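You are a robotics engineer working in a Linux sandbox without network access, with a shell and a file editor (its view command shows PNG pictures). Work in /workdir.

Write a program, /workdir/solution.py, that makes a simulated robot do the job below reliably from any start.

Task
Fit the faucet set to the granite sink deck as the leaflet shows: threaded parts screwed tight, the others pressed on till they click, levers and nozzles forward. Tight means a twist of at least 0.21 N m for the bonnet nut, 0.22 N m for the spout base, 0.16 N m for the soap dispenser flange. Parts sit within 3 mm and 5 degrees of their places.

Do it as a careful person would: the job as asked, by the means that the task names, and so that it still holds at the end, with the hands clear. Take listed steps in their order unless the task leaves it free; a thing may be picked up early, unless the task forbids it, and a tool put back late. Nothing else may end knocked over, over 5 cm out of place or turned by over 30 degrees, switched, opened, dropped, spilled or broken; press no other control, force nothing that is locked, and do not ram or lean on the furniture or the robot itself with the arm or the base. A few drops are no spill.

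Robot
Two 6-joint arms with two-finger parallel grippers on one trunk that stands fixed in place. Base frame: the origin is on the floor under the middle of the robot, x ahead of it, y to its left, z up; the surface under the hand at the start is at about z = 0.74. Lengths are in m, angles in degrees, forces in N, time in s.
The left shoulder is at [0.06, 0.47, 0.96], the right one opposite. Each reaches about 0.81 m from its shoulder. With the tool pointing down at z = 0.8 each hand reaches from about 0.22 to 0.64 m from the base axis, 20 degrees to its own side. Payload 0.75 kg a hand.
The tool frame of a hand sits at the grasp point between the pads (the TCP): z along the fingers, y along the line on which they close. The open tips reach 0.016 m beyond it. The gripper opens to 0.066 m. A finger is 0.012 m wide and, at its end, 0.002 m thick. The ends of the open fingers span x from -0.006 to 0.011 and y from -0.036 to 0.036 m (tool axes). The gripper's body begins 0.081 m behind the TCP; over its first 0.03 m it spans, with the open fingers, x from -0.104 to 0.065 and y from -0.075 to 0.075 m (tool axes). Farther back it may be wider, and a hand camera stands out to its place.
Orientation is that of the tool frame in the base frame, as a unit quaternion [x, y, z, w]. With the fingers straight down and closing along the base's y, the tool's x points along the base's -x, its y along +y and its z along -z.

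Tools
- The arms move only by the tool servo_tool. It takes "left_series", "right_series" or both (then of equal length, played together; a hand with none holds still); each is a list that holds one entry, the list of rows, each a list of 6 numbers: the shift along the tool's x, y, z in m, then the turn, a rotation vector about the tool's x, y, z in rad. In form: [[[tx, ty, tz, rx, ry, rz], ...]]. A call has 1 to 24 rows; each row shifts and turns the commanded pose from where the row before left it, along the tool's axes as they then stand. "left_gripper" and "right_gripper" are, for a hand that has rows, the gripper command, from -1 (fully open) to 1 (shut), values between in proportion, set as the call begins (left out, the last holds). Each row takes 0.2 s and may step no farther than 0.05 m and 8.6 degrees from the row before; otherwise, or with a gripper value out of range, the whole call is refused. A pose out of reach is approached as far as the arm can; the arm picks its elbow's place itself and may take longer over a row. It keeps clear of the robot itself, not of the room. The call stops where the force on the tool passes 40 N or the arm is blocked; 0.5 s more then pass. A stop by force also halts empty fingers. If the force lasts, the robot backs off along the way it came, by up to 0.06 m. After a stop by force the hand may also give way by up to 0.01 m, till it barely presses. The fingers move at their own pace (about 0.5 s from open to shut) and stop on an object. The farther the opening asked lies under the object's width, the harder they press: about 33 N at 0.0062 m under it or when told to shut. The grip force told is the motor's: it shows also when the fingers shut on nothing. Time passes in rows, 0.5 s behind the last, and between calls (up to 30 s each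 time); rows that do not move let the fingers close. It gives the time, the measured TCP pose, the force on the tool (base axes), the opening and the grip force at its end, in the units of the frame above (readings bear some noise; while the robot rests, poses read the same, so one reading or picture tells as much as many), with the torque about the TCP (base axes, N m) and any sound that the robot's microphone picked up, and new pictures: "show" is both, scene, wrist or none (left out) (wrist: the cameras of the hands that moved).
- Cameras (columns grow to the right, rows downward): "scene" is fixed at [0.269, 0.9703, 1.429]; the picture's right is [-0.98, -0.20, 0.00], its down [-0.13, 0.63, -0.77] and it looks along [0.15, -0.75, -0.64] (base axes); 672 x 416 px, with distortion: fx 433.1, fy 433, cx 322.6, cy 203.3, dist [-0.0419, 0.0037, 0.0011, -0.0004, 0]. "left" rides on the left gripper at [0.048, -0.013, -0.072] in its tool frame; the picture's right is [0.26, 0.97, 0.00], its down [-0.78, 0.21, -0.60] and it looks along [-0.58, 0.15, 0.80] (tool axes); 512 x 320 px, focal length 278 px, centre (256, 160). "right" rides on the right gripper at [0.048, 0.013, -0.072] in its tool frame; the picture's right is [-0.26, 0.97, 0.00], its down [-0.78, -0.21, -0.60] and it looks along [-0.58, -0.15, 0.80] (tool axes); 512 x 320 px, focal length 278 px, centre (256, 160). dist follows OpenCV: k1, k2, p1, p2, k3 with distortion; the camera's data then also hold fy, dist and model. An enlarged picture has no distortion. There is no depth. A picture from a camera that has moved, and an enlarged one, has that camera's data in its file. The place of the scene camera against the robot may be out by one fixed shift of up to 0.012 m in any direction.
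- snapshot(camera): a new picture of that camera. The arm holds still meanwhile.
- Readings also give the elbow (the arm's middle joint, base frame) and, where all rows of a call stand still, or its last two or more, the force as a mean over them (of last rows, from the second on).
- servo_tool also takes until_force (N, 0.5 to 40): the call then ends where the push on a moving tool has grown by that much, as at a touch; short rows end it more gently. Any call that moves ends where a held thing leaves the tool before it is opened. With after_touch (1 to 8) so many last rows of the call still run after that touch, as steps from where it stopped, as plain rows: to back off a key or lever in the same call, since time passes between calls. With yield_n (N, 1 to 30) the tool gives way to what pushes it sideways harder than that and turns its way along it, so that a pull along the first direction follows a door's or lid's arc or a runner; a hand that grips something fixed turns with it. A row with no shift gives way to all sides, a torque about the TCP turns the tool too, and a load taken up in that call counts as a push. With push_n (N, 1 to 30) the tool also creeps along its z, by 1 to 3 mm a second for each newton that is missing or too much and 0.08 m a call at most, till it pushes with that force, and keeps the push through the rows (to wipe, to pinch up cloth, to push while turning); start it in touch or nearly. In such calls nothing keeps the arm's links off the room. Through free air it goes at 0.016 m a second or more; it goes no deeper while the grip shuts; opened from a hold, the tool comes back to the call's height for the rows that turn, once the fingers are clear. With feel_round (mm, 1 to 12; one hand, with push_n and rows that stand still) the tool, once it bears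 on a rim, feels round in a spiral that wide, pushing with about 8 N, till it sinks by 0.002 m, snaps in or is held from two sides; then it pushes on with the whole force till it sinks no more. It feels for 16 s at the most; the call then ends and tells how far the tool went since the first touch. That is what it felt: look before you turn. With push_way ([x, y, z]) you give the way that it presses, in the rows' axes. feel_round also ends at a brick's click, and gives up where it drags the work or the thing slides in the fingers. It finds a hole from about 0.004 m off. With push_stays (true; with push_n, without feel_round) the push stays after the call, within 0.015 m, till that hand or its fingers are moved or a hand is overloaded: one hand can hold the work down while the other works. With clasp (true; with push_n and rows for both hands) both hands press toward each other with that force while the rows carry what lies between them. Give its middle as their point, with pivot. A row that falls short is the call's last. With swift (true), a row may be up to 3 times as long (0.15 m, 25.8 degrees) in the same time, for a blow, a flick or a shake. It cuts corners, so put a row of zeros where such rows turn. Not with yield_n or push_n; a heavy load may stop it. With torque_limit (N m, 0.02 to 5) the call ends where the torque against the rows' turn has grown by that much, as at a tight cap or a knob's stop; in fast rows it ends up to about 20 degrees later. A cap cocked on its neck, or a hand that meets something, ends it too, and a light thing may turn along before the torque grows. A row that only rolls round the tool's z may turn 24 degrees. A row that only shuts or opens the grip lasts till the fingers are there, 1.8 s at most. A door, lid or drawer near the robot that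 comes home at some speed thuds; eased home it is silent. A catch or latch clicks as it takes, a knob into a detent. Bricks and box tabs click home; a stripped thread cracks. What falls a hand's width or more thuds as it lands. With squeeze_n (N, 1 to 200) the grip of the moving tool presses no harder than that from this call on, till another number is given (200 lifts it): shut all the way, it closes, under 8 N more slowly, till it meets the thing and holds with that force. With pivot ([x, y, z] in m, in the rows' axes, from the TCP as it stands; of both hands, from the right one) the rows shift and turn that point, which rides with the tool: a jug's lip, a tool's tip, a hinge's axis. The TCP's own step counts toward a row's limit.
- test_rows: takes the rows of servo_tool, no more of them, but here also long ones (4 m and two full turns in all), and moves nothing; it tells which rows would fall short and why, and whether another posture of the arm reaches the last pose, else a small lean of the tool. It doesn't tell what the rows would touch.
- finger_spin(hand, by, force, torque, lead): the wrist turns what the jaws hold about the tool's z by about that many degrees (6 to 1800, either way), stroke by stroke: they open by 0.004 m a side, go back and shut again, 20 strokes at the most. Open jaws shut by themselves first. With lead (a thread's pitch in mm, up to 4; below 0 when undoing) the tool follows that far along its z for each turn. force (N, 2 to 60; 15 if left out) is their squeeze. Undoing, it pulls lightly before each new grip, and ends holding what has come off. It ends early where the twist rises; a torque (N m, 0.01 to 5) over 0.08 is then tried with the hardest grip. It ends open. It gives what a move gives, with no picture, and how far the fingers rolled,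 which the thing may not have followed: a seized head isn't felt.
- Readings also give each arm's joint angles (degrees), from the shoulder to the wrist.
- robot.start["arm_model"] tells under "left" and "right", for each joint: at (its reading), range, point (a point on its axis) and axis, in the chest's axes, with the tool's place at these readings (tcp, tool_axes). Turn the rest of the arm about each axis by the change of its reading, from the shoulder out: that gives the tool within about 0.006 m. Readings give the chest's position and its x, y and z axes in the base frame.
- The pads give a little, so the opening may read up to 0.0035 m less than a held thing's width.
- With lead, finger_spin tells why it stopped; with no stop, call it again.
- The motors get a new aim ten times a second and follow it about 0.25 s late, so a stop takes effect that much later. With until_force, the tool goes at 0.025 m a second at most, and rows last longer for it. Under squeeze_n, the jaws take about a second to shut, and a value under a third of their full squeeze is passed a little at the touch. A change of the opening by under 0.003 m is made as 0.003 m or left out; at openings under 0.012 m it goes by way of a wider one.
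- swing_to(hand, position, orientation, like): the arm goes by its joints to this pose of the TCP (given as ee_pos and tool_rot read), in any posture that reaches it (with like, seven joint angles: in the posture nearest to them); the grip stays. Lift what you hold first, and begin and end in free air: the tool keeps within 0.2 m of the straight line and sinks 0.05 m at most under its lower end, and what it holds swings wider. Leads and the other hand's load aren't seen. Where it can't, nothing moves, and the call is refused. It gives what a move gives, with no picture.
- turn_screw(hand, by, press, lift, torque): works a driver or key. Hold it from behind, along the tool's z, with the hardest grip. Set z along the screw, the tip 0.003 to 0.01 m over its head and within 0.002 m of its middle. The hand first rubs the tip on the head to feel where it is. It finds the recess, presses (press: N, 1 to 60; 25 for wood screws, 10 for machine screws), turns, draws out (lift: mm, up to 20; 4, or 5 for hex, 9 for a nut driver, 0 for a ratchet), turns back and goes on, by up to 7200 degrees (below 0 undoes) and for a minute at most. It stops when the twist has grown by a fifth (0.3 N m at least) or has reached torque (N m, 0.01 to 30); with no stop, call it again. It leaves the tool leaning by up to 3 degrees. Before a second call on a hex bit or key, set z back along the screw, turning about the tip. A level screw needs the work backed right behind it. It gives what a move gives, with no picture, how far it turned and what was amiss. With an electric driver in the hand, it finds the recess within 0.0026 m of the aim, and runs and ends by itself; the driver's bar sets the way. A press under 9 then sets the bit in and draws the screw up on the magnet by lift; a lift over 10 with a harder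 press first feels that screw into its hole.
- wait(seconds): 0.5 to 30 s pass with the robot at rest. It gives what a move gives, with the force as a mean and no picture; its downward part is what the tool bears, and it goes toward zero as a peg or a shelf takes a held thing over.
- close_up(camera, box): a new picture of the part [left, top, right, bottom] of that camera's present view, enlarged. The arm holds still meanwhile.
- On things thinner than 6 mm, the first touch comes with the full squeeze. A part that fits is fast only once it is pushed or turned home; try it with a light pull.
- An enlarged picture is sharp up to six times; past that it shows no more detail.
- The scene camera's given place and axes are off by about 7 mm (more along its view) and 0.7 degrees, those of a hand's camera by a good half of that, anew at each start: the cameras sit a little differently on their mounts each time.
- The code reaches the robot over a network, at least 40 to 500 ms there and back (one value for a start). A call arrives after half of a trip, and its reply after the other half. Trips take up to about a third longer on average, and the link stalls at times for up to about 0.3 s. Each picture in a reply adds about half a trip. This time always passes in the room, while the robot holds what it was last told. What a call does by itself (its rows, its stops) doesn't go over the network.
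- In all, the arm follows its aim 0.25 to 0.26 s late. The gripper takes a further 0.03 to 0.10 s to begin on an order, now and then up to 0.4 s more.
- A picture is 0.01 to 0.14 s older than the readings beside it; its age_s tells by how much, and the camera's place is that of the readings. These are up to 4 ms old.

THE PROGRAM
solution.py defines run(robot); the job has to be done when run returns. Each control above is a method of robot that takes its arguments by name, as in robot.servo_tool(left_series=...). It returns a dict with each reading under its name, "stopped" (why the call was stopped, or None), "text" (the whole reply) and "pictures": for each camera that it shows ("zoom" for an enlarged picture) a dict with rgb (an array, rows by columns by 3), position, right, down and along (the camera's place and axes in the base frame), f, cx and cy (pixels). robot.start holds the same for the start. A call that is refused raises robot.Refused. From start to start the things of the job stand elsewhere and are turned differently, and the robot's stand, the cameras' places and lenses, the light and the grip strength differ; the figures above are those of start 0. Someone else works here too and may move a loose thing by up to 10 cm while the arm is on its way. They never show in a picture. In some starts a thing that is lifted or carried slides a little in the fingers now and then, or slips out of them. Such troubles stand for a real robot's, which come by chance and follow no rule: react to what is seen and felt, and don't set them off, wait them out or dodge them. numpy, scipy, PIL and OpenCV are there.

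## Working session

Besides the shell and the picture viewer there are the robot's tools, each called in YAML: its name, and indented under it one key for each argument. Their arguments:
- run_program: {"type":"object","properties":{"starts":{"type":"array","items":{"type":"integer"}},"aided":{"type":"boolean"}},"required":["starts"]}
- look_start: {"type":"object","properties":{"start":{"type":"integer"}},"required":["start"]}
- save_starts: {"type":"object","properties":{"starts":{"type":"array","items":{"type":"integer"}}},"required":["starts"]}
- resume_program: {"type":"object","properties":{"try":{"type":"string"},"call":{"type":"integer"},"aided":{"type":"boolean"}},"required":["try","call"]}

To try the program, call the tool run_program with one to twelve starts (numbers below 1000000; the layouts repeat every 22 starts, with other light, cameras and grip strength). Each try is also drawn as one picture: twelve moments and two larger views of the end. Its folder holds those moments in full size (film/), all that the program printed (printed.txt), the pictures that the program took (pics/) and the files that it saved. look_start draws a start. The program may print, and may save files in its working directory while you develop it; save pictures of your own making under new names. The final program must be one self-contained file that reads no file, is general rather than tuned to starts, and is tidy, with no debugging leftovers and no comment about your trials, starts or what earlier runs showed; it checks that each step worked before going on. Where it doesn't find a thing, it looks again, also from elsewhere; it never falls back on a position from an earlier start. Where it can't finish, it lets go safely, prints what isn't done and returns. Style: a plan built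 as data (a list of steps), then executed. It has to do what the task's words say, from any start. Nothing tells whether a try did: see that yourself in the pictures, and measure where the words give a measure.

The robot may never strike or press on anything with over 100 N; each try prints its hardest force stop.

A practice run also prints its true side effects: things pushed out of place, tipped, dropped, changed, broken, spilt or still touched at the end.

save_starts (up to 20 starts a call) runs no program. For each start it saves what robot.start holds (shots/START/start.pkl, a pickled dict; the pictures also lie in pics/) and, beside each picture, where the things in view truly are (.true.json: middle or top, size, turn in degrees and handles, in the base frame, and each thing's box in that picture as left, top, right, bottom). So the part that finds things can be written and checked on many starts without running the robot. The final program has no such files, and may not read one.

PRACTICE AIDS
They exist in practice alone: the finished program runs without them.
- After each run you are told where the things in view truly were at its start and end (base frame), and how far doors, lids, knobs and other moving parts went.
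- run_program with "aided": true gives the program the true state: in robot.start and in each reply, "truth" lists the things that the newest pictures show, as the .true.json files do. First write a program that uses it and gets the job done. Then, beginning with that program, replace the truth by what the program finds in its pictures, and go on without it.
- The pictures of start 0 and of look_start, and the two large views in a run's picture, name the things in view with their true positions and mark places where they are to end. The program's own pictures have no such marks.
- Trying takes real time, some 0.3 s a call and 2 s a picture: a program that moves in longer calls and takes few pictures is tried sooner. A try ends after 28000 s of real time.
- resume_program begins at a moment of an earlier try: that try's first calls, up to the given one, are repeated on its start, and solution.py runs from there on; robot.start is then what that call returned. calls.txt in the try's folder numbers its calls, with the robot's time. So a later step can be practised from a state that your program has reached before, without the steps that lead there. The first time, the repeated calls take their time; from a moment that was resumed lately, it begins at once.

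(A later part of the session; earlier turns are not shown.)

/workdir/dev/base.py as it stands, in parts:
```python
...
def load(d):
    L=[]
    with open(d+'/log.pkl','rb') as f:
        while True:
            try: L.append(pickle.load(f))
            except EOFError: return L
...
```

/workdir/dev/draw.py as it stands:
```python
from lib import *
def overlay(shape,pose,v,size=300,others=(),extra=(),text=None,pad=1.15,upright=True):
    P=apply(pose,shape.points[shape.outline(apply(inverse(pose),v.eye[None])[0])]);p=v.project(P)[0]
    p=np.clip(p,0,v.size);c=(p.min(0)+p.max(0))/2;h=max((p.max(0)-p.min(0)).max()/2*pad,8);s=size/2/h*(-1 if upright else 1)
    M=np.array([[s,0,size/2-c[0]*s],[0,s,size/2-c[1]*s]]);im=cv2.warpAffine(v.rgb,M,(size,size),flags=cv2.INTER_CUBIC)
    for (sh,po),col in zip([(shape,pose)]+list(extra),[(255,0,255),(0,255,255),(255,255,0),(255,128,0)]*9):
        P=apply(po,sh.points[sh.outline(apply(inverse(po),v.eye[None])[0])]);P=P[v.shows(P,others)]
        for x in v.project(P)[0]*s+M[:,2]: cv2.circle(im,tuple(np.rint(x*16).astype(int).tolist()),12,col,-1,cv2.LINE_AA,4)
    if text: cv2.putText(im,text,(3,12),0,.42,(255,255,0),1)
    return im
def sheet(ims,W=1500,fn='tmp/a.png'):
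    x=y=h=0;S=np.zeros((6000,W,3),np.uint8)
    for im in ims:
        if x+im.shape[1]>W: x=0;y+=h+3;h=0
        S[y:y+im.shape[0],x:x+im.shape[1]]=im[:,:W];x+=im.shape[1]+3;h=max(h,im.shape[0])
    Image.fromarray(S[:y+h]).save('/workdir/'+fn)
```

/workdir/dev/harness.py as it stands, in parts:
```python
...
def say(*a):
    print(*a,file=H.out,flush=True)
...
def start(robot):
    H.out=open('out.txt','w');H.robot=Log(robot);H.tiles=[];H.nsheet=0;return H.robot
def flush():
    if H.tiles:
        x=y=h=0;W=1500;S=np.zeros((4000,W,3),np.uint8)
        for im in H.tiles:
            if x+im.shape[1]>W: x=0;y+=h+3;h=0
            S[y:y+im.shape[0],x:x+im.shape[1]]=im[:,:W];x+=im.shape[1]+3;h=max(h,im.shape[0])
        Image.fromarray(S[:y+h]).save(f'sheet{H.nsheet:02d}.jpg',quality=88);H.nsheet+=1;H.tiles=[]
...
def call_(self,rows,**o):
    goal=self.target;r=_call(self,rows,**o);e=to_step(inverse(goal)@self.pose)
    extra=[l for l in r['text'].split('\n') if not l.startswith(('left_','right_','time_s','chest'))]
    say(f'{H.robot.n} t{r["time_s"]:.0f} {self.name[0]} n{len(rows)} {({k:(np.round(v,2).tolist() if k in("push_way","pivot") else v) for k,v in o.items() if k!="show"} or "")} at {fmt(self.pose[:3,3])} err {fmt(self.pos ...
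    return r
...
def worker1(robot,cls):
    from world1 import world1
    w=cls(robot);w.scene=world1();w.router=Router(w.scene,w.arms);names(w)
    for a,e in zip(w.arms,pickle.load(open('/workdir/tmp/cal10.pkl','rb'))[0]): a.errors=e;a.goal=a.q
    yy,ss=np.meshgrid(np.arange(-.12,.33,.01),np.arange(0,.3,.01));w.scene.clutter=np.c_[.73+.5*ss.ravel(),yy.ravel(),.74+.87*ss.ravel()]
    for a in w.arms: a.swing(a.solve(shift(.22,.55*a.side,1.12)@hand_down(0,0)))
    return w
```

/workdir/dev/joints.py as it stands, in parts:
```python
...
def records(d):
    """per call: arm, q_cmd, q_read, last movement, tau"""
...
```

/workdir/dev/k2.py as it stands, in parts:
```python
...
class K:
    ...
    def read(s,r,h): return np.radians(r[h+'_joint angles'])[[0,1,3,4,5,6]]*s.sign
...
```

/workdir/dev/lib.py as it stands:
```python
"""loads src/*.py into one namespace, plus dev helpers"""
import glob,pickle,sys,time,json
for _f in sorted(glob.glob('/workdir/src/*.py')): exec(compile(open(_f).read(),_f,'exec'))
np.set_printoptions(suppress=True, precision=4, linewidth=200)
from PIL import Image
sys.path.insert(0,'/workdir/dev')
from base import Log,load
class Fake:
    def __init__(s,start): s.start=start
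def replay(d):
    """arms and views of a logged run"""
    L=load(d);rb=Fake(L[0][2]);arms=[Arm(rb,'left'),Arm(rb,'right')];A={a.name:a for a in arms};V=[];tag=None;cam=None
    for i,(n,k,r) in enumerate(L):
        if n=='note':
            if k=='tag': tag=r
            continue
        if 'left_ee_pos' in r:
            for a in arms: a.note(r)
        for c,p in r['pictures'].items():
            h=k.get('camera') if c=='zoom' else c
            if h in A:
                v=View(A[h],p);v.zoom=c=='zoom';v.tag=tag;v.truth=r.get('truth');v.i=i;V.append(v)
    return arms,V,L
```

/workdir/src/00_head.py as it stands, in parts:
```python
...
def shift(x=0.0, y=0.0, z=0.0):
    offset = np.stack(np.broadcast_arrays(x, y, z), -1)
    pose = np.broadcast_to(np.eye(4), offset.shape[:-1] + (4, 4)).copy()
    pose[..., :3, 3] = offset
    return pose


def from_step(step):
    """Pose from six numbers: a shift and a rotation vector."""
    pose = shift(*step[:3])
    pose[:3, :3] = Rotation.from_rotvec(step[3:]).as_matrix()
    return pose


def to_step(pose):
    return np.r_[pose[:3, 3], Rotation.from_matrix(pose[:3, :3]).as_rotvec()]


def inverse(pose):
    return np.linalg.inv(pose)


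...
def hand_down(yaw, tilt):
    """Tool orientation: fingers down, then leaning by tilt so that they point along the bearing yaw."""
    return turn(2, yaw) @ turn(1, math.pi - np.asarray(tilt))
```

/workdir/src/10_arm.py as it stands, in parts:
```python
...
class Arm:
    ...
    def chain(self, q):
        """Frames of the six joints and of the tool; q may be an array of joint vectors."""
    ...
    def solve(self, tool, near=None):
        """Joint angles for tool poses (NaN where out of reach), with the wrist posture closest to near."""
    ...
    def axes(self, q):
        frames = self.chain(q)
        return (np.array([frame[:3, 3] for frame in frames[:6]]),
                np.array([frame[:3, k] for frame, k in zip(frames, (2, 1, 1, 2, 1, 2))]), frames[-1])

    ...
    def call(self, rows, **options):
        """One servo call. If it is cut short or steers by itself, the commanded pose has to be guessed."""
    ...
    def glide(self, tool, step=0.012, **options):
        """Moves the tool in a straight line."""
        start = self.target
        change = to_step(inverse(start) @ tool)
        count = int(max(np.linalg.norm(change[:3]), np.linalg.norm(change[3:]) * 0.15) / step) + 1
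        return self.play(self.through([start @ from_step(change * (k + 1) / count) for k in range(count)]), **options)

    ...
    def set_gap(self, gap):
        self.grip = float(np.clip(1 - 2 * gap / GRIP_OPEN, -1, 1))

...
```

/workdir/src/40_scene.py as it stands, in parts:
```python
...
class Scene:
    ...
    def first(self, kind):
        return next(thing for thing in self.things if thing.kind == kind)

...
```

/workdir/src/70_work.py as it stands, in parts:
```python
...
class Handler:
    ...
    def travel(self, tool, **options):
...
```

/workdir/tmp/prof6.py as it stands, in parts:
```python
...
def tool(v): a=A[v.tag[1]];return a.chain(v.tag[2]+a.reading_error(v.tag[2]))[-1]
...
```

```bash
cd /workdir; tail -8 runs/008_start2/solution.py; grep -E "integ|up" runs/008_start2/out.txt | cut -c1-150 | head -40; cut -c1-60 runs/009_start2/out.txt | tail -17
```

```text
        for d in([.002,0,0],[0,-.002,0],[-.001,.001,0]):
          q2=k.ik(p+d,R)
          for i in range(6):
            qn=qc+(q2-rd(r));r=play([qc,(qc+qn)/2,qn]);qc=qn;rep(f'integ {d}',r,q2,qc)
        for i in range(5):
            qn=qc+(qt-rd(r)) if i else qc
            amp=np.radians([.6,1.6,.9,.6,.6,.6])*np.sign(back)
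            r=play([qc]+[qn+amp*(1-t)*np.cos(np.pi*(j//2)) for j,t in enumerate(np.linspace(0,1,20))]);qc=qn;rep('dither',r,qt,qc)
up [ 0.     -0.6906 -2.5657  0.0166  3.2562 -0.0228]
integ [0.002, 0, 0] err mm [-2.2 -0.7 -0.1] q err [-0.2  -0.14  0.21  0.12  0.09 -0.07] lag [ 0.15 -0.91 -0.11 -0.34 -0.61  0.38] [-9.9, 9.8, -1.3]
integ [0.002, 0, 0] err mm [-1.1 -0.2  1.5] q err [ 0.02 -0.23  0.16 -0.5   0.06  0.4 ] lag [ 0.13 -0.68 -0.27  0.16 -0.66 -0.02] [-4.3, 3.2, 0.5]
integ [0.002, 0, 0] err mm [1.9 0.4 1.2] q err [ 0.13 -0.02 -0.03  0.05 -0.3   0.02] lag [ 0.   -0.66 -0.24  0.11 -0.36 -0.04] [-2.0, 2.3, 0.9]
integ [0.002, 0, 0] err mm [1.7 0.6 0.4] q err [ 0.07 -0.    0.03  0.35 -0.29 -0.08] lag [-0.07 -0.66 -0.27 -0.24 -0.07  0.05] [-1.0, 2.8, 0.9]
integ [0.002, 0, 0] err mm [ 0.4  0.8 -0.7] q err [ 0.02  0.06 -0.06  0.23  0.19 -0.29] lag [-0.1  -0.72 -0.21 -0.47 -0.27  0.33] [-5.0, 6.5, 0.4]
integ [0.002, 0, 0] err mm [-1.4 -0.2 -0.9] q err [-0.09  0.08 -0.13 -0.04  0.43 -0.05] lag [-0.   -0.79 -0.08 -0.43 -0.7   0.38] [-4.7, 6.8, -0.4]
integ [0, -0.002, 0] err mm [ 0.7  0.2 -0.2] q err [ 0.08  0.08 -0.11 -0.13  0.02  0.11] lag [-0.08 -0.88  0.03 -0.3  -0.72  0.27] [0.4, 0.7, 1.2]
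integ [0, -0.002, 0] err mm [ 0.2 -0.6 -0.2] q err [-0.02  0.08 -0.04  0.01 -0.18 -0.01] lag [-0.06 -0.95  0.07 -0.32 -0.53  0.28] [3.4, -4.1, 2.6]
integ [0, -0.002, 0] err mm [-0.4  0.2 -3.6] q err [-0.03  0.12  0.42  0.05 -0.4  -0.08] lag [-0.04 -1.07 -0.34 -0.37 -0.13  0.36] [4.8, -5.4, 1.9]
integ [0, -0.002, 0] err mm [-0.9  0.2 -2.3] q err [-0.04  0.05  0.25 -0.06 -0.05  0.07] lag [-0.   -1.12 -0.59 -0.31 -0.08  0.29] [-7.3, 8.1, -2.2]
integ [0, -0.002, 0] err mm [-0.6 -0.2  0.1] q err [-0.04  0.09 -0.3  -0.05  0.45  0.06] lag [ 0.04 -1.22 -0.29 -0.26 -0.53  0.23] [-8.3, 8.9, -2.0]
integ [0, -0.002, 0] err mm [ 0.3 -1.5  1.6] q err [-0.02  0.09 -0.34 -0.21 -0.09  0.1 ] lag [ 0.06 -1.31  0.05 -0.05 -0.44  0.12] [4.2, -5.4, 2.0]
integ [-0.001, 0.001, 0] err mm [ -0.3  -0.2 -10.5] q err [ 0.02  0.93 -0.01 -0.27 -0.18  0.3 ] lag [ 0.04 -2.24  0.06  0.22 -0.26 -0.18] [3.1, -3.2, 
integ [-0.001, 0.001, 0] err mm [ 0.4  1.7 -9.1] q err [ 0.06  0.7   0.07  0.3   0.14 -0.28] lag [-0.02 -2.94 -0.01 -0.08 -0.4   0.1 ] [11.3, -12.4, -
integ [-0.001, 0.001, 0] err mm [-0.4  1.3 -5.5] q err [0.03 0.36 0.08 0.1  0.28 0.11] lag [-0.05 -3.3  -0.09 -0.17 -0.68 -0.01] [5.5, -6.2, -2.6]
integ [-0.001, 0.001, 0] err mm [ 0.3 -0.2  3.8] q err [ 0.04 -0.42  0.3  -0.17 -0.44  0.2 ] lag [-0.09 -2.87 -0.38 -0.   -0.24 -0.21] [8.1, -11.0, -1
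integ [-0.001, 0.001, 0] err mm [-0.   0.1  4. ] q err [-0.02 -0.43  0.19  0.12 -0.14 -0.01] lag [-0.07 -2.44 -0.57 -0.13 -0.11 -0.2 ] [-0.3, 0.4, -3.
integ [-0.001, 0.001, 0] err mm [-0.7 -0.2  4.7] q err [ 0.03 -0.47  0.09 -0.42  0.08  0.15] lag [-0.1  -1.98 -0.66  0.3  -0.19 -0.35] [-1.9, 1.3, -2.
up [ 0.     -1.7173 -1.6115 -0.0331  3.3285  0.0621]
integ [0.002, 0, 0] err mm [-1.8  1.1 -1.7] q err [-0.1  -0.15  0.6   0.17 -0.38 -0.26] lag [-0.08 -0.27 -0.73 -0.08  0.31  0.19] [-5.5, 4.7, -0.9]
integ [0.002, 0, 0] err mm [-0.8 -0.1 -0.8] q err [-0.14  0.02  0.14  0.17 -0.08 -0.3 ] lag [ 0.06 -0.29 -0.87 -0.26  0.39  0.49] [-5.6, 4.7, -0.1]
integ [0.002, 0, 0] err mm [-1.  -0.6 -0.7] q err [-0.06  0.1  -0.02 -0.23  0.11  0.58] lag [ 0.12 -0.39 -0.85 -0.03  0.28 -0.09] [-2.6, 1.8, 1.1]
integ [0.002, 0, 0] err mm [1.4 0.7 0.2] q err [ 0.13  0.13 -0.25  0.15  0.2  -0.12] lag [-0.01 -0.52 -0.6  -0.18  0.09  0.03] [-5.7, 5.0, -0.6]
integ [0.002, 0, 0] err mm [1.  0.  0.4] q err [ 0.11  0.08 -0.22 -0.09  0.12 -0.26] lag [-0.13 -0.6  -0.38 -0.09 -0.03  0.29] [-1.1, 0.7, 0.8]
integ [0.002, 0, 0] err mm [0.8 0.  0.3] q err [ 0.1   0.06 -0.17 -0.1   0.08 -0.02] lag [-0.23 -0.67 -0.21  0.01 -0.11  0.31] [-3.3, 2.5, 1.2]
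integ [0, -0.002, 0] err mm [-0.3 -1.8  0.1] q err [-0.22  0.15 -0.27  0.02  0.14  0.29] lag [-0.01 -0.82  0.05 -0.01 -0.25  0.02] [2.2, -2.0, 1.6]
integ [0, -0.002, 0] err mm [-1.9 -1.  -1.8] q err [-0.18  0.13  0.18 -0.2  -0.12  0.22] lag [ 0.17 -0.95 -0.12  0.19 -0.14 -0.2 ] [3.1, -3.3, 0.9]
integ [0, -0.002, 0] err mm [-0.1  0.8 -2.1] q err [ 0.16  0.2   0.13 -0.22 -0.14  0.21] lag [ 0.01 -1.14 -0.25  0.41  0.   -0.41] [1.0, -2.5, 0.1]
integ [0, -0.002, 0] err mm [ 0.5  1.6 -2.1] q err [ 0.1   0.16  0.21  0.28 -0.24 -0.11] lag [-0.09 -1.3  -0.46  0.13  0.24 -0.3 ] [2.1, -1.1, 0.3]
integ [0, -0.002, 0] err mm [ 0.1  1.  -1.8] q err [ 0.    0.14  0.17  0.29 -0.18 -0.21] lag [-0.09 -1.44 -0.63 -0.15  0.43 -0.08] [0.0, 0.0, -2.0]
integ [0, -0.002, 0] err mm [-1.   0.2 -1.7] q err [-0.15  0.13  0.15  0.24 -0.05 -0.23] lag [ 0.06 -1.57 -0.78 -0.39  0.48  0.15] [-2.6, 2.9, -3.1]
integ [-0.001, 0.001, 0] err mm [ 0.5 -2.1 -1.2] q err [-0.03  0.52 -0.59 -0.39  0.31  0.23] lag [ 0.09 -2.09 -0.19  0.    0.17 -0.08] [4.4, -4.8, -1.
integ [-0.001, 0.001, 0] err mm [ 1.6  0.2 -0.9] q err [ 0.11  0.36 -0.39  0.11  0.21 -0.37] lag [-0.02 -2.46  0.2  -0.11 -0.04  0.29] [7.2, -5.3, -0.
integ [-0.001, 0.001, 0] err mm [-0.6  1.   0.4] q err [ 0.07 -0.14  0.13 -0.04  0.14  0.14] lag [-0.09 -2.31  0.07 -0.07 -0.19  0.15] [7.8, -5.7, -1.
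integ [-0.001, 0.001, 0] err mm [-1.   0.8  0.6] q err [ 0.01 -0.19  0.17 -0.03  0.16  0.08] lag [-0.1  -2.12 -0.09 -0.04 -0.35  0.08] [4.5, -2.9, -2.
integ [-0.001, 0.001, 0] err mm [-1.5  0.6  1.1] q err [-0.05 -0.28  0.2  -0.03  0.22  0.13] lag [-0.05 -1.84 -0.29 -0.   -0.56 -0.05] [0.3, 1.5, -3.0
integ [-0.001, 0.001, 0] err mm [-0.2 -1.4  1.8] q err [-0.22 -0.28  0.08  0.15 -0.23 -0.25] lag [ 0.17 -1.56 -0.37 -0.15 -0.33  0.2 ] [0.2, -0.5, -0.
snap 81.2 [ -1.6   1.5 -12.5] [-0.08  1.01  0.39  0.23 -0.06
down1 82.3 [ -1.4   1.4 -12.5] [-0.05  0.96  0.51  0.14 -0.2
down1 83.3 [ -0.9   0.9 -12.2] [-0.08  0.96  0.5   0.25 -0.4
down1 84.3 [ -0.3   0.1 -12.8] [-0.08  1.03  0.55  0.21 -0.8
down1 85.2 [ -0.6   0.7 -15.3] [-0.06  1.03  1.05  0.2  -1.3
down1 86.3 [ -1.4   1.1 -17.4] [-0.09  0.97  1.58  0.2  -1.8
down1 87.4 [ -0.6   0.7 -17.5] [-0.08  1.08  1.42  0.25 -1.8
down1 88.3 [ -1.2   1.2 -19.1] [-0.07  1.07  1.73  0.19 -2.0
down1 89.3 [ -0.9   0.6 -20.3] [-0.08  1.12  1.94  0.17 -2.5
down1 90.3 [ -1.1   1.  -22.4] [-0.12  1.17  2.26  0.32 -2.9
down1 91.3 [ -1.2   1.2 -24.1] [-0.11  1.22  2.5   0.32 -3.2
down1 92.3 [ -1.2   1.5 -27. ] [-0.06  1.42  2.71  0.22 -3.5
down1 93.4 [ -1.5   1.6 -29. ] [-0.1   1.42  3.13  0.28 -4.0
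down1 94.4 [ -1.2   1.6 -30. ] [-0.07  1.52  3.15  0.27 -4.1
down1 95.3 [ -1.4   1.6 -32.5] [-0.09  1.65  3.42  0.27 -4.5
down1 96.3 [ -1.2   1.8 -33.8] [-0.06  1.73  3.54  0.25 -4.7
down1 97.2 [ -1.7   2.2 -35.9] [-0.07  1.74  3.95  0.25 -5.1
```

```bash
cd /workdir; python3 - <<'EOF'
import re
s=open('dev/harness.py').read()
s=s.replace("('left_','right_','time_s','chest')","('left_','right_','time_s','chest','left joints allow','right joints allow')")
open('dev/harness.py','w').write(s)
EOF
cat > solution.py <<'EOF'
import sys; sys.path.insert(0,'/workdir/dev')
from harness import *
def run(robot):
    robot=start(robot);w=worker1(robot,Handler);sc=w.scene;D=sc.first('deck').pose
    a=w.arms[0];w.use(a);a.set_gap(0)
    try:
        for P,yaw,tilt in(((.60,.19,.802),-25,22),((.60,.03,.802),-40,45),((.42,.33,.7352),-20,0)):
            T=shift(*P)@hand_down(yaw*DEG,tilt*DEG)@shift(-.003,0,-.0165)
            w.travel(shift(z=.03)@T);a.glide(shift(z=-.004)@T,step=.004);say('touch')
            q0=a.goal.copy();piv,ax,tool=a.axes(q0);J=np.cross(ax,tool[:3,3]-piv).T;K=np.array([200,450,450,100,100,100.])
            out=np.array([math.cos(yaw*DEG),math.sin(yaw*DEG),0]);side=np.cross(UP,out);base=a.aim.copy();qa=a.solve(base,q0)
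            for F in[(0,0,-10),(0,0,-20),(0,0,-28),(8,0,-24),(-8,0,-24),(0,0,-24),(0,6,-24),(0,-6,-24),(0,0,-24),(0,0,-14),(0,0,-5),(0,0,0)]:
                aim=a.chain(qa+J.T@(F[0]*out+F[1]*side+F[2]*UP)/K)[-1];st=to_step(inverse(a.aim)@aim);p=[from_step(st*k/3) for k in range(4)]
                say('F',F);a.call([to_step(inverse(x)@y).tolist() for x,y in zip(p,p[1:])]+[STILL]*4);a.aim=aim
                if a.cut_short: break
            a.glide(shift(z=.04)@T)
    finally: flush()
EOF
```

```text
(no output)
```

run_program:
  starts: [1]
  aided: true

```text
start 1: the program ran to its end; ended at 122 s after 47 calls; force stops 0; side effects: none; picture: runs/013_start1/film.png
truly, at the start (base frame, m): granite sink deck middle [0.626, 0.106, 0.791], turned -91.0 degrees; red faucet cartridge middle [0.556, -0.235, 0.796], turned -91.0 degrees; handle escutcheon middle [0.396, 0.408, 0.758], turned 118.0 degrees; blue faucet cartridge middle [0.555, -0.291, 0.796], turned -91.0 degrees; handle escutcheon middle [0.435, -0.36, 0.758], turned -175.0 degrees; spout gasket middle [0.439, -0.26, 0.787], turned -91.0 degrees; soap pump middle [0.735, -0.301, 0.748], turned -171.0 degrees; side sprayer middle [0.478, 0.211, 0.754], turned -79.0 degrees; bonnet nut middle [0.366, 0.273, 0.748], turned -64.0 degrees; hot lever handle middle [0.489, 0.269, 0.756], turned -88.0 degrees; red index button middle [0.5, -0.233, 0.779], turned -91.0 degrees; bonnet nut middle [0.501, 0.094, 0.748], turned 143.0 degrees; cold lever handle middle [0.4, -0.049, 0.756], turned -63.0 degrees; blue index button middle [0.499, -0.289, 0.779], turned -91.0 degrees; spout base middle [0.455, -0.155, 0.76], turned 161.0 degrees; gooseneck spout middle [0.676, 0.423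, 0.848], turned -90.0 degrees
truly, at the end (base frame, m): granite sink deck middle [0.626, 0.106, 0.791], turned -91.0 degrees; red faucet cartridge middle [0.556, -0.235, 0.796], turned -91.0 degrees; handle escutcheon middle [0.396, 0.408, 0.758], turned 118.0 degrees; blue faucet cartridge middle [0.555, -0.291, 0.796], turned -91.0 degrees; handle escutcheon middle [0.435, -0.36, 0.758], turned -175.0 degrees; spout gasket middle [0.439, -0.26, 0.787], turned -91.0 degrees; soap pump middle [0.735, -0.301, 0.748], turned -171.0 degrees; side sprayer middle [0.478, 0.211, 0.754], turned -79.0 degrees; bonnet nut middle [0.366, 0.273, 0.748], turned -64.0 degrees; hot lever handle middle [0.489, 0.269, 0.756], turned -88.0 degrees; red index button middle [0.5, -0.233, 0.779], turned -91.0 degrees; bonnet nut middle [0.501, 0.094, 0.748], turned 143.0 degrees; cold lever handle middle [0.4, -0.049, 0.756], turned -63.0 degrees; blue index button middle [0.499, -0.289, 0.779], turned -91.0 degrees; spout base middle [0.455, -0.155, 0.76], turned 161.0 degrees; gooseneck spout middle [0.676, 0.423, 0.848], turned -90.0 degrees
```

```bash
cd /workdir; grep -v "^F" runs/013_start1/out.txt | cut -c1-150 | sed 's/gap.*//'; cat > tmp/j4.py <<'EOF'
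import sys; sys.path.insert(0,'/workdir/dev')
from joints import *
R=[r for r in records('runs/013_start1') if r['n']==7]
for k in range(0,len(R),12):
    Rs=R[k:k+12];o=[]
    for j in range(6):
        X=np.array([[r['qc'][j]-r['q'][j],1] for r in Rs]);y=np.array([r['tau'][j] for r in Rs]);c=np.linalg.lstsq(X,y,rcond=None)[0]
        o.append(f'K {c[0]:.0f} res {np.std(y-X@c):.2f}/{np.std(y):.2f}')
    print(' | '.join(o))
EOF
python3 tmp/j4.py
```

```text
3 t15 l n23  at [597.8 192.3 849.5] err [0.9 0.9 1.1] [0.0 -0.3 -0.1] F[3 -1 3] T[0.01 0.18 -0.01] 
4 t18 l n11  at [599.3 190.3 820.9] err [2.4 -1.1 6.5] [-0.2 -0.7 -0.2] F[1 -0 8] T[0.10 0.29 0.03] 
touch
5 t20 l n7  at [599.4 190.2 820.7] err [2.5 -1.2 6.3] [-0.2 -0.8 -0.2] F[-1 1 13] T[-0.02 -0.07 -0.04] 
6 t22 l n7  at [599.4 190.2 820.5] err [2.5 -1.3 6.1] [-0.3 -0.8 -0.2] F[8 -3 18] T[0.10 0.13 -0.08] 
7 t25 l n7  at [599.3 190.1 820.4] err [2.4 -1.3 5.9] [-0.4 -0.7 -0.2] F[9 -5 21] T[0.11 -0.06 -0.06] 
8 t27 l n7  at [599.4 190.2 820.4] err [2.5 -1.2 6.0] [-0.2 -0.8 -0.1] F[-0 0 18] T[0.10 0.16 -0.02] 
9 t30 l n7  at [598.7 190.5 820.6] err [1.8 -0.9 6.1] [-0.1 -0.6 -0.0] F[11 -5 19] T[-0.05 -0.31 -0.02] 
10 t32 l n7  at [598.3 190.7 820.6] err [1.4 -0.8 6.1] [-0.1 -0.5 -0.0] F[4 -1 18] T[0.00 -0.06 -0.05] 
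11 t34 l n7  at [598.5 191.0 820.4] err [1.6 -0.4 6.0] [-0.4 -0.3 0.2] F[-3 -3 17] T[-0.07 -0.21 0.00] 
12 t36 l n7  at [598.3 190.4 820.7] err [1.4 -1.1 6.2] [-0.1 -0.5 -0.2] F[3 4 19] T[0.22 -0.05 -0.02] 
13 t39 l n7  at [598.4 190.7 820.5] err [1.5 -0.7 6.0] [-0.1 -0.4 -0.1] F[2 -0 19] T[0.09 -0.01 -0.03] 
14 t41 l n7  at [598.4 190.8 820.7] err [1.5 -0.7 6.2] [-0.1 -0.4 -0.0] F[-2 2 16] T[0.00 -0.09 -0.03] 
15 t44 l n7  at [598.4 190.9 820.8] err [1.4 -0.6 6.3] [-0.2 -0.4 -0.0] F[-3 2 13] T[0.08 0.19 -0.01] 
16 t46 l n7  at [599.2 190.4 821.0] err [2.3 -1.0 6.6] [-0.2 -0.7 -0.1] F[-1 1 10] T[0.07 0.30 -0.01] 
17 t48 l n6  at [597.7 190.1 860.1] err [0.8 -1.4 1.7] [-0.1 -0.2 -0.2] F[-2 1 -4] T[-0.01 -0.18 0.02] 
18 t51 l n11  at [591.8 34.0 846.9] err [-0.9 -2.1 1.1] [-0.3 -0.5 -0.3] F[3 -1 2] T[0.10 0.16 -0.03] 
19 t54 l n11  at [592.1 31.9 821.3] err [-0.5 -4.3 9.5] [-0.9 -0.9 -0.5] F[-4 3 6] T[0.13 0.11 -0.05] 
touch
20 t57 l n7  at [592.5 32.4 821.0] err [-0.2 -3.8 9.2] [-0.7 -0.8 -0.3] F[-4 3 13] T[-0.13 -0.22 0.00] 
21 t59 l n7  at [592.5 33.0 820.6] err [-0.2 -3.1 8.8] [-0.5 -0.7 -0.3] F[2 -1 19] T[0.00 -0.08 -0.03] 
22 t61 l n7  at [591.3 33.3 820.6] err [-1.4 -2.8 8.9] [-0.3 -0.3 -0.4] F[1 -2 24] T[-0.19 -0.28 0.01] 
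23 t64 l n7  at [591.9 33.5 820.8] err [-0.8 -2.7 9.0] [-0.5 -0.3 -0.1] F[-3 2 19] T[0.15 0.12 -0.06] 
24 t66 l n7  at [591.3 34.0 820.8] err [-1.4 -2.2 9.0] [-0.0 -0.2 -0.2] F[2 -2 22] T[-0.27 -0.31 0.00] 
25 t68 l n7  at [591.3 33.8 820.9] err [-1.4 -2.3 9.1] [-0.2 -0.1 -0.0] F[3 -2 20] T[0.06 -0.01 -0.07] 
26 t71 l n7  at [591.4 34.2 820.6] err [-1.2 -2.0 8.8] [-0.2 -0.1 -0.3] F[-1 -5 21] T[0.03 0.13 -0.07] 
27 t73 l n7  at [591.3 33.6 820.9] err [-1.4 -2.5 9.1] [-0.2 -0.2 -0.2] F[4 2 22] T[0.11 -0.02 0.01] 
28 t76 l n7  at [591.0 33.4 820.8] err [-1.7 -2.7 9.0] [-0.3 -0.1 -0.5] F[-2 1 21] T[-0.08 -0.14 -0.04] 
29 t78 l n7  at [591.0 33.5 820.9] err [-1.7 -2.6 9.2] [-0.3 -0.1 -0.3] F[-5 4 17] T[0.11 0.07 -0.06] 
30 t80 l n7  at [592.6 32.3 821.2] err [-0.0 -3.9 9.4] [-0.6 -0.6 -0.2] F[-5 3 10] T[0.08 0.03 -0.05] 
31 t82 l n7  at [593.3 32.0 821.3] err [0.6 -4.1 9.5] [-0.7 -0.7 -0.2] F[-1 1 7] T[0.05 0.16 0.01] 
32 t85 l n6  at [594.1 34.2 858.4] err [1.4 -2.0 2.6] [0.0 -0.4 0.2] F[-1 2 -5] T[-0.10 -0.14 0.02] 
33 t89 l n16  at [424.5 327.1 783.4] err [1.6 -1.9 1.7] [-0.2 -0.1 0.0] F[2 -1 3] T[0.04 0.17 -0.04] 
34 t92 l n11  at [421.7 328.4 750.9] err [-1.1 -0.5 3.2] [-0.3 0.3 -0.0] F[-6 2 13] T[0.15 0.27 -0.02] 
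touch
35 t94 l n7  at [421.8 328.5 750.8] err [-1.1 -0.5 3.1] [-0.1 0.1 0.4] F[-6 2 23] T[0.15 0.32 -0.01] 
36 t97 l n7  at [421.9 328.5 750.6] err [-1.0 -0.5 2.9] [-0.2 0.1 0.4] F[-7 2 26] T[0.04 0.21 0.03] 
37 t99 l n7  at [421.8 328.5 750.6] err [-1.0 -0.5 2.9] [-0.0 0.0 0.3] F[-4 1 28] T[0.05 0.24 -0.01] 
38 t101 l n7  at [422.0 328.4 750.5] err [-0.9 -0.5 2.8] [-0.2 0.0 0.4] F[-10 4 31] T[0.31 0.84 -0.03] 
39 t104 l n7  at [421.8 328.5 750.6] err [-1.0 -0.5 2.9] [-0.1 0.1 0.4] F[5 -3 26] T[0.18 0.39 -0.07] 
40 t106 l n7  at [421.8 328.5 750.6] err [-1.0 -0.5 2.9] [-0.1 0.1 0.3] F[-8 2 24] T[0.03 0.13 0.02] 
41 t108 l n7  at [421.8 328.7 750.5] err [-1.0 -0.3 2.8] [-0.1 0.1 0.4] F[-5 -3 26] T[0.11 0.43 0.00] 
42 t111 l n7  at [421.7 328.2 750.6] err [-1.1 -0.8 2.9] [0.1 -0.0 0.3] F[0 4 30] T[0.33 0.61 -0.02] 
43 t113 l n7  at [421.7 328.5 750.5] err [-1.1 -0.5 2.8] [-0.2 0.1 0.1] F[-8 3 25] T[0.11 0.13 -0.03] 
44 t115 l n7  at [421.8 328.5 750.7] err [-1.1 -0.5 3.0] [-0.1 0.1 0.3] F[-4 1 23] T[0.19 0.41 -0.08] 
45 t118 l n7  at [421.8 328.5 750.8] err [-1.1 -0.5 3.1] [-0.1 0.1 0.2] F[-7 3 18] T[0.09 0.18 -0.02] 
46 t120 l n7  at [421.8 328.5 750.8] err [-1.1 -0.5 3.1] [-0.1 0.1 0.2] F[-6 1 16] T[0.07 0.23 -0.02] 
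47 t122 l n6  at [422.7 329.5 792.4] err [-0.1 0.6 0.7] [0.1 0.0 0.4] F[-1 0 -4] T[-0.05 0.06 0.02] 
K 166 res 0.11/1.16 | K 211 res 0.76/2.53 | K 317 res 1.24/2.54 | K 51 res 0.14/0.29 | K 129 res 0.30/1.21 | K 8 res 0.04/0.04
K 146 res 0.26/1.22 | K 260 res 0.73/3.92 | K 418 res 0.65/2.92 | K 6 res 0.12/0.13 | K 115 res 0.51/1.21 | K -1 res 0.04/0.04
K 156 res 0.19/0.68 | K 226 res 0.84/1.88 | K 368 res 1.05/2.01 | K 40 res 0.13/0.22 | K 122 res 0.30/0.82 | K 2 res 0.03/0.03
```

```bash
cd /workdir; cat > tmp/j5.py <<'EOF'
import sys; sys.path.insert(0,'/workdir/dev')
from joints import *
R=records('runs/013_start1')
for r in R[2:]:
    if r['i']<18 or r['i']>32: print(r['i'],'lead',np.round((r['qc']-r['q'])/DEG,2),'tau',np.round(r['tau'],2),'load',np.round(r['load'][[1,2,4]],1))
EOF
python3 tmp/j5.py
```

```text
3 lead [-0.23 -0.31 -0.22 -0.02 -0.14 -0.29] tau [-0.25  1.94  1.68  0.02  0.56  0.03] load [9.3 4.1 0.4]
4 lead [-0.16 -0.05  0.3   0.08 -0.49 -0.45] tau [-0.28  4.93  2.97  0.03  0.58  0.05] load [9.4 4.  0.4]
5 lead [-0.13  0.75  0.59 -0.03  0.19 -0.35] tau [-0.22  8.08  4.41 -0.04  0.93 -0.04] load [9.3 4.  0.4]
6 lead [-0.13  1.53  0.96 -0.05  0.73 -0.35] tau [-0.24 11.93  8.82 -0.05  2.9  -0.08] load [9.3 4.  0.4]
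7 lead [-0.19  2.14  1.31  0.23  1.08 -0.55] tau [-0.14 14.31 10.73 -0.07  3.69 -0.11] load [9.3 4.  0.4]
8 lead [-0.05  1.65  0.9  -0.11 -0.05 -0.15] tau [ 0.02 11.17  6.47  0.04  1.4  -0.02] load [9.3 4.  0.4]
9 lead [-0.16  1.99  1.55 -0.21  1.35 -0.05] tau [-0.31 13.87 11.05 -0.08  4.21 -0.06] load [9.3 4.  0.4]
10 lead [-0.09  1.86  1.22 -0.17  0.39 -0.05] tau [-0.28 11.4   7.59 -0.05  2.26 -0.06] load [9.3 4.  0.4]
11 lead [ 0.81  1.86  1.23  0.72  0.43 -0.15] tau [ 2.58 10.58  6.1   0.59  1.49 -0.02] load [9.3 4.  0.4]
12 lead [-1.13  1.84  1.27 -0.54  0.29 -0.25] tau [-3.06 12.01  7.16 -0.8   1.74 -0.11] load [9.3 4.  0.4]
13 lead [-0.12  1.83  1.27 -0.05  0.33 -0.25] tau [-0.38 12.22  7.63 -0.11  2.01 -0.06] load [9.3 4.  0.4]
14 lead [-0.13  1.09  0.82 -0.04 -0.11 -0.15] tau [-0.24  9.29  4.86 -0.06  0.9  -0.05] load [9.3 4.  0.4]
15 lead [-0.16  0.42  0.4   0.07 -0.49 -0.25] tau [-0.38  7.35  3.31 -0.04  0.17  0.  ] load [9.3 4.  0.4]
16 lead [-0.12  0.03  0.15 -0.11 -0.35 -0.15] tau [-0.13  5.47  2.78  0.06  0.28  0.03] load [9.3 4.  0.4]
17 lead [-0.1  -2.89 -0.68  0.1  -0.02 -0.05] tau [ 0.11 -2.58 -1.9  -0.06 -0.53 -0.02] load [9.3 4.1 0.4]
33 lead [ 0.22 -0.2   0.54  0.39 -0.55 -0.33] tau [ 0.05  1.35  1.45  0.03  0.34 -0.03] load [6.7 2.8 0.1]
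34 lead [ 0.07  0.3  -0.21  0.77 -0.8  -0.83] tau [ 0.08  3.48 -0.68 -0.02 -1.53 -0.01] load [6.8 2.6 0.1]
35 lead [ 0.19  0.8  -0.03  0.38 -0.67 -0.03] tau [ 0.23  7.43  1.48  0.09 -1.34  0.  ] load [6.8 2.6 0.1]
36 lead [ 0.18  1.27  0.18  0.37 -0.58 -0.03] tau [ 0.3   8.65  1.9   0.2  -1.32  0.04] load [6.8 2.6 0.1]
37 lead [ 0.25  1.68  0.36  0.16 -0.59  0.17] tau [ 0.24 10.04  3.39  0.17 -0.84  0.  ] load [6.8 2.6 0.1]
38 lead [ 0.2   1.27 -0.2   0.39 -1.41 -0.03] tau [-0.14  9.18  0.5  -0.01 -2.72  0.  ] load [6.8 2.6 0.1]
39 lead [0.2  1.69 0.71 0.27 0.33 0.07] tau [ 0.25 11.2   7.23  0.13  0.97 -0.06] load [6.8 2.6 0.1]
40 lead [ 0.23  1.48  0.26  0.26 -0.59  0.07] tau [ 0.34  7.82  1.02  0.17 -1.56  0.03] load [6.8 2.6 0.1]
41 lead [ 0.85  1.45  0.31  0.69 -0.64  0.07] tau [ 1.76  9.31  3.27  0.63 -0.89  0.02] load [6.8 2.6 0.1]
42 lead [-0.31  1.47  0.26 -0.45 -0.6   0.37] tau [-1.49 10.86  4.56 -0.41 -0.63 -0.  ] load [6.8 2.6 0.1]
43 lead [ 0.16  1.48  0.26  0.47 -0.59 -0.33] tau [ 0.17  8.02  1.09  0.03 -1.59 -0.03] load [6.8 2.6 0.1]
44 lead [ 0.19  0.98  0.06  0.38 -0.67 -0.13] tau [ 0.14  7.71  2.14  0.   -1.09 -0.07] load [6.8 2.6 0.1]
45 lead [ 0.19  0.55 -0.15  0.38 -0.67 -0.23] tau [ 0.13  5.41  0.02  0.03 -1.56 -0.01] load [6.8 2.6 0.1]
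46 lead [ 0.19  0.32 -0.27  0.38 -0.68 -0.23] tau [ 0.52  4.73  0.19  0.16 -1.31 -0.01] load [6.8 2.6 0.1]
47 lead [ 0.13 -2.06 -0.83 -0.04  0.01  0.27] tau [-0.01 -1.84 -1.26  0.04 -0.22  0.02] load [6.6 2.9 0.1]
```

```bash
cd /workdir; cat > tmp/j6.py <<'EOF'
import sys; sys.path.insert(0,'/workdir/dev')
from joints import *
L=load('runs/013_start1');arm=Arm(Fake(L[0][2]),'left')
R=[r for r in records('runs/013_start1') if r['n']==7]
def jac(q):
    piv,ax,tool=arm.axes(q);return np.vstack([np.cross(ax,tool[:3,3]-piv).T,ax.T])
for name,sl in(('force',slice(0,3)),('torque',slice(3,6))):
  X=[];Y=[]
  for k in range(0,36,12):
    x=np.array([(-np.linalg.inv(jac(r['q']).T)*(r['qc']-r['q']))[sl] for r in R[k:k+12]]);y=np.array([-np.linalg.solve(jac(r['q']).T,r['tau'])[sl] for r in R[k:k+12]])
    X.append((x-x.mean(0)).reshape(-1,6));Y.append((y-y.mean(0)).ravel())
  X=np.vstack(X);Y=np.concatenate(Y);c=np.linalg.lstsq(X,Y,rcond=None)[0];print(name,c.round(1),np.std(Y-X@c).round(3),np.std(Y).round(3))
EOF
python3 tmp/j6.py
```

```text
force [138.4 129.1 159.7  17.2 -47.  -14.6] 1.961 3.662
torque [-13.1 -38.  -23.5  -0.3   6.3   0.4] 0.093 0.118
```

```bash
cd /workdir; cat >> tmp/j6.py <<'EOF'
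for lam,wt in[(0,0)]+[(l,w) for l in(.01,.03,.1) for w in(.03,.1,.3,1)]:
  X=[];Y=[]
  def M(q):
    J=jac(q)
    if not lam: return np.linalg.pinv(J[:3].T)
    S=np.diag([1,1,1,wt,wt,wt]);Js=S@J;return (S@np.linalg.solve(Js@Js.T+lam**2*np.eye(6),Js))[:3]
  for k in range(0,36,12):
    x=np.array([(-M(r['q'])*(r['qc']-r['q'])) for r in R[k:k+12]]);y=np.array([-np.linalg.solve(jac(r['q']).T,r['tau'])[:3] for r in R[k:k+12]])
    X.append((x-x.mean(0)).reshape(-1,6));Y.append((y-y.mean(0)).ravel())
  X=np.vstack(X);Y=np.concatenate(Y);c=np.linalg.lstsq(X,Y,rcond=None)[0];print(lam,wt,c.round(1),np.std(Y-X@c).round(3),np.std(Y).round(3))
EOF
python3 tmp/j6.py
```

```text
force [138.4 129.1 159.7  17.2 -47.  -14.6] 1.961 3.662
torque [-13.1 -38.  -23.5  -0.3   6.3   0.4] 0.093 0.118
0 0 [150.  206.  307.8  96.8 130.7  -0. ] 1.712 3.662
0.01 0.03 [155.3 145.8 217.6  75.8 -37.7 -30.7] 1.976 3.662
0.01 0.1 [144.9 130.9 166.   25.3 -47.3 -20.1] 1.959 3.662
0.01 0.3 [139.9 129.7 161.4  18.5 -47.  -15.6] 1.959 3.662
0.01 1 [139.1 129.6 160.8  17.7 -46.9 -15. ] 1.959 3.662
0.03 0.03 [151.9 207.7 319.6  76.4 132.2 -13.3] 1.802 3.662
0.03 0.1 [156.9 146.1 215.5  70.2 -38.9 -32.4] 1.963 3.662
0.03 0.3 [148.5 134.5 174.2  28.4 -46.  -22.3] 1.95 3.662
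0.03 1 [144.2 133.3 169.4  21.6 -45.8 -18. ] 1.949 3.662
0.1 0.03 [ 158.   227.3  321.6   69.1  175.9 -206.9] 1.621 3.662
0.1 0.1 [156.7 234.8 363.4  90.  168.8  -9.4] 1.728 3.662
0.1 0.3 [171.9 181.7 306.1  90.5  -6.7 -36.6] 1.914 3.662
0.1 1 [180.7 166.  258.6  47.2 -28.8 -35.8] 1.911 3.662
```

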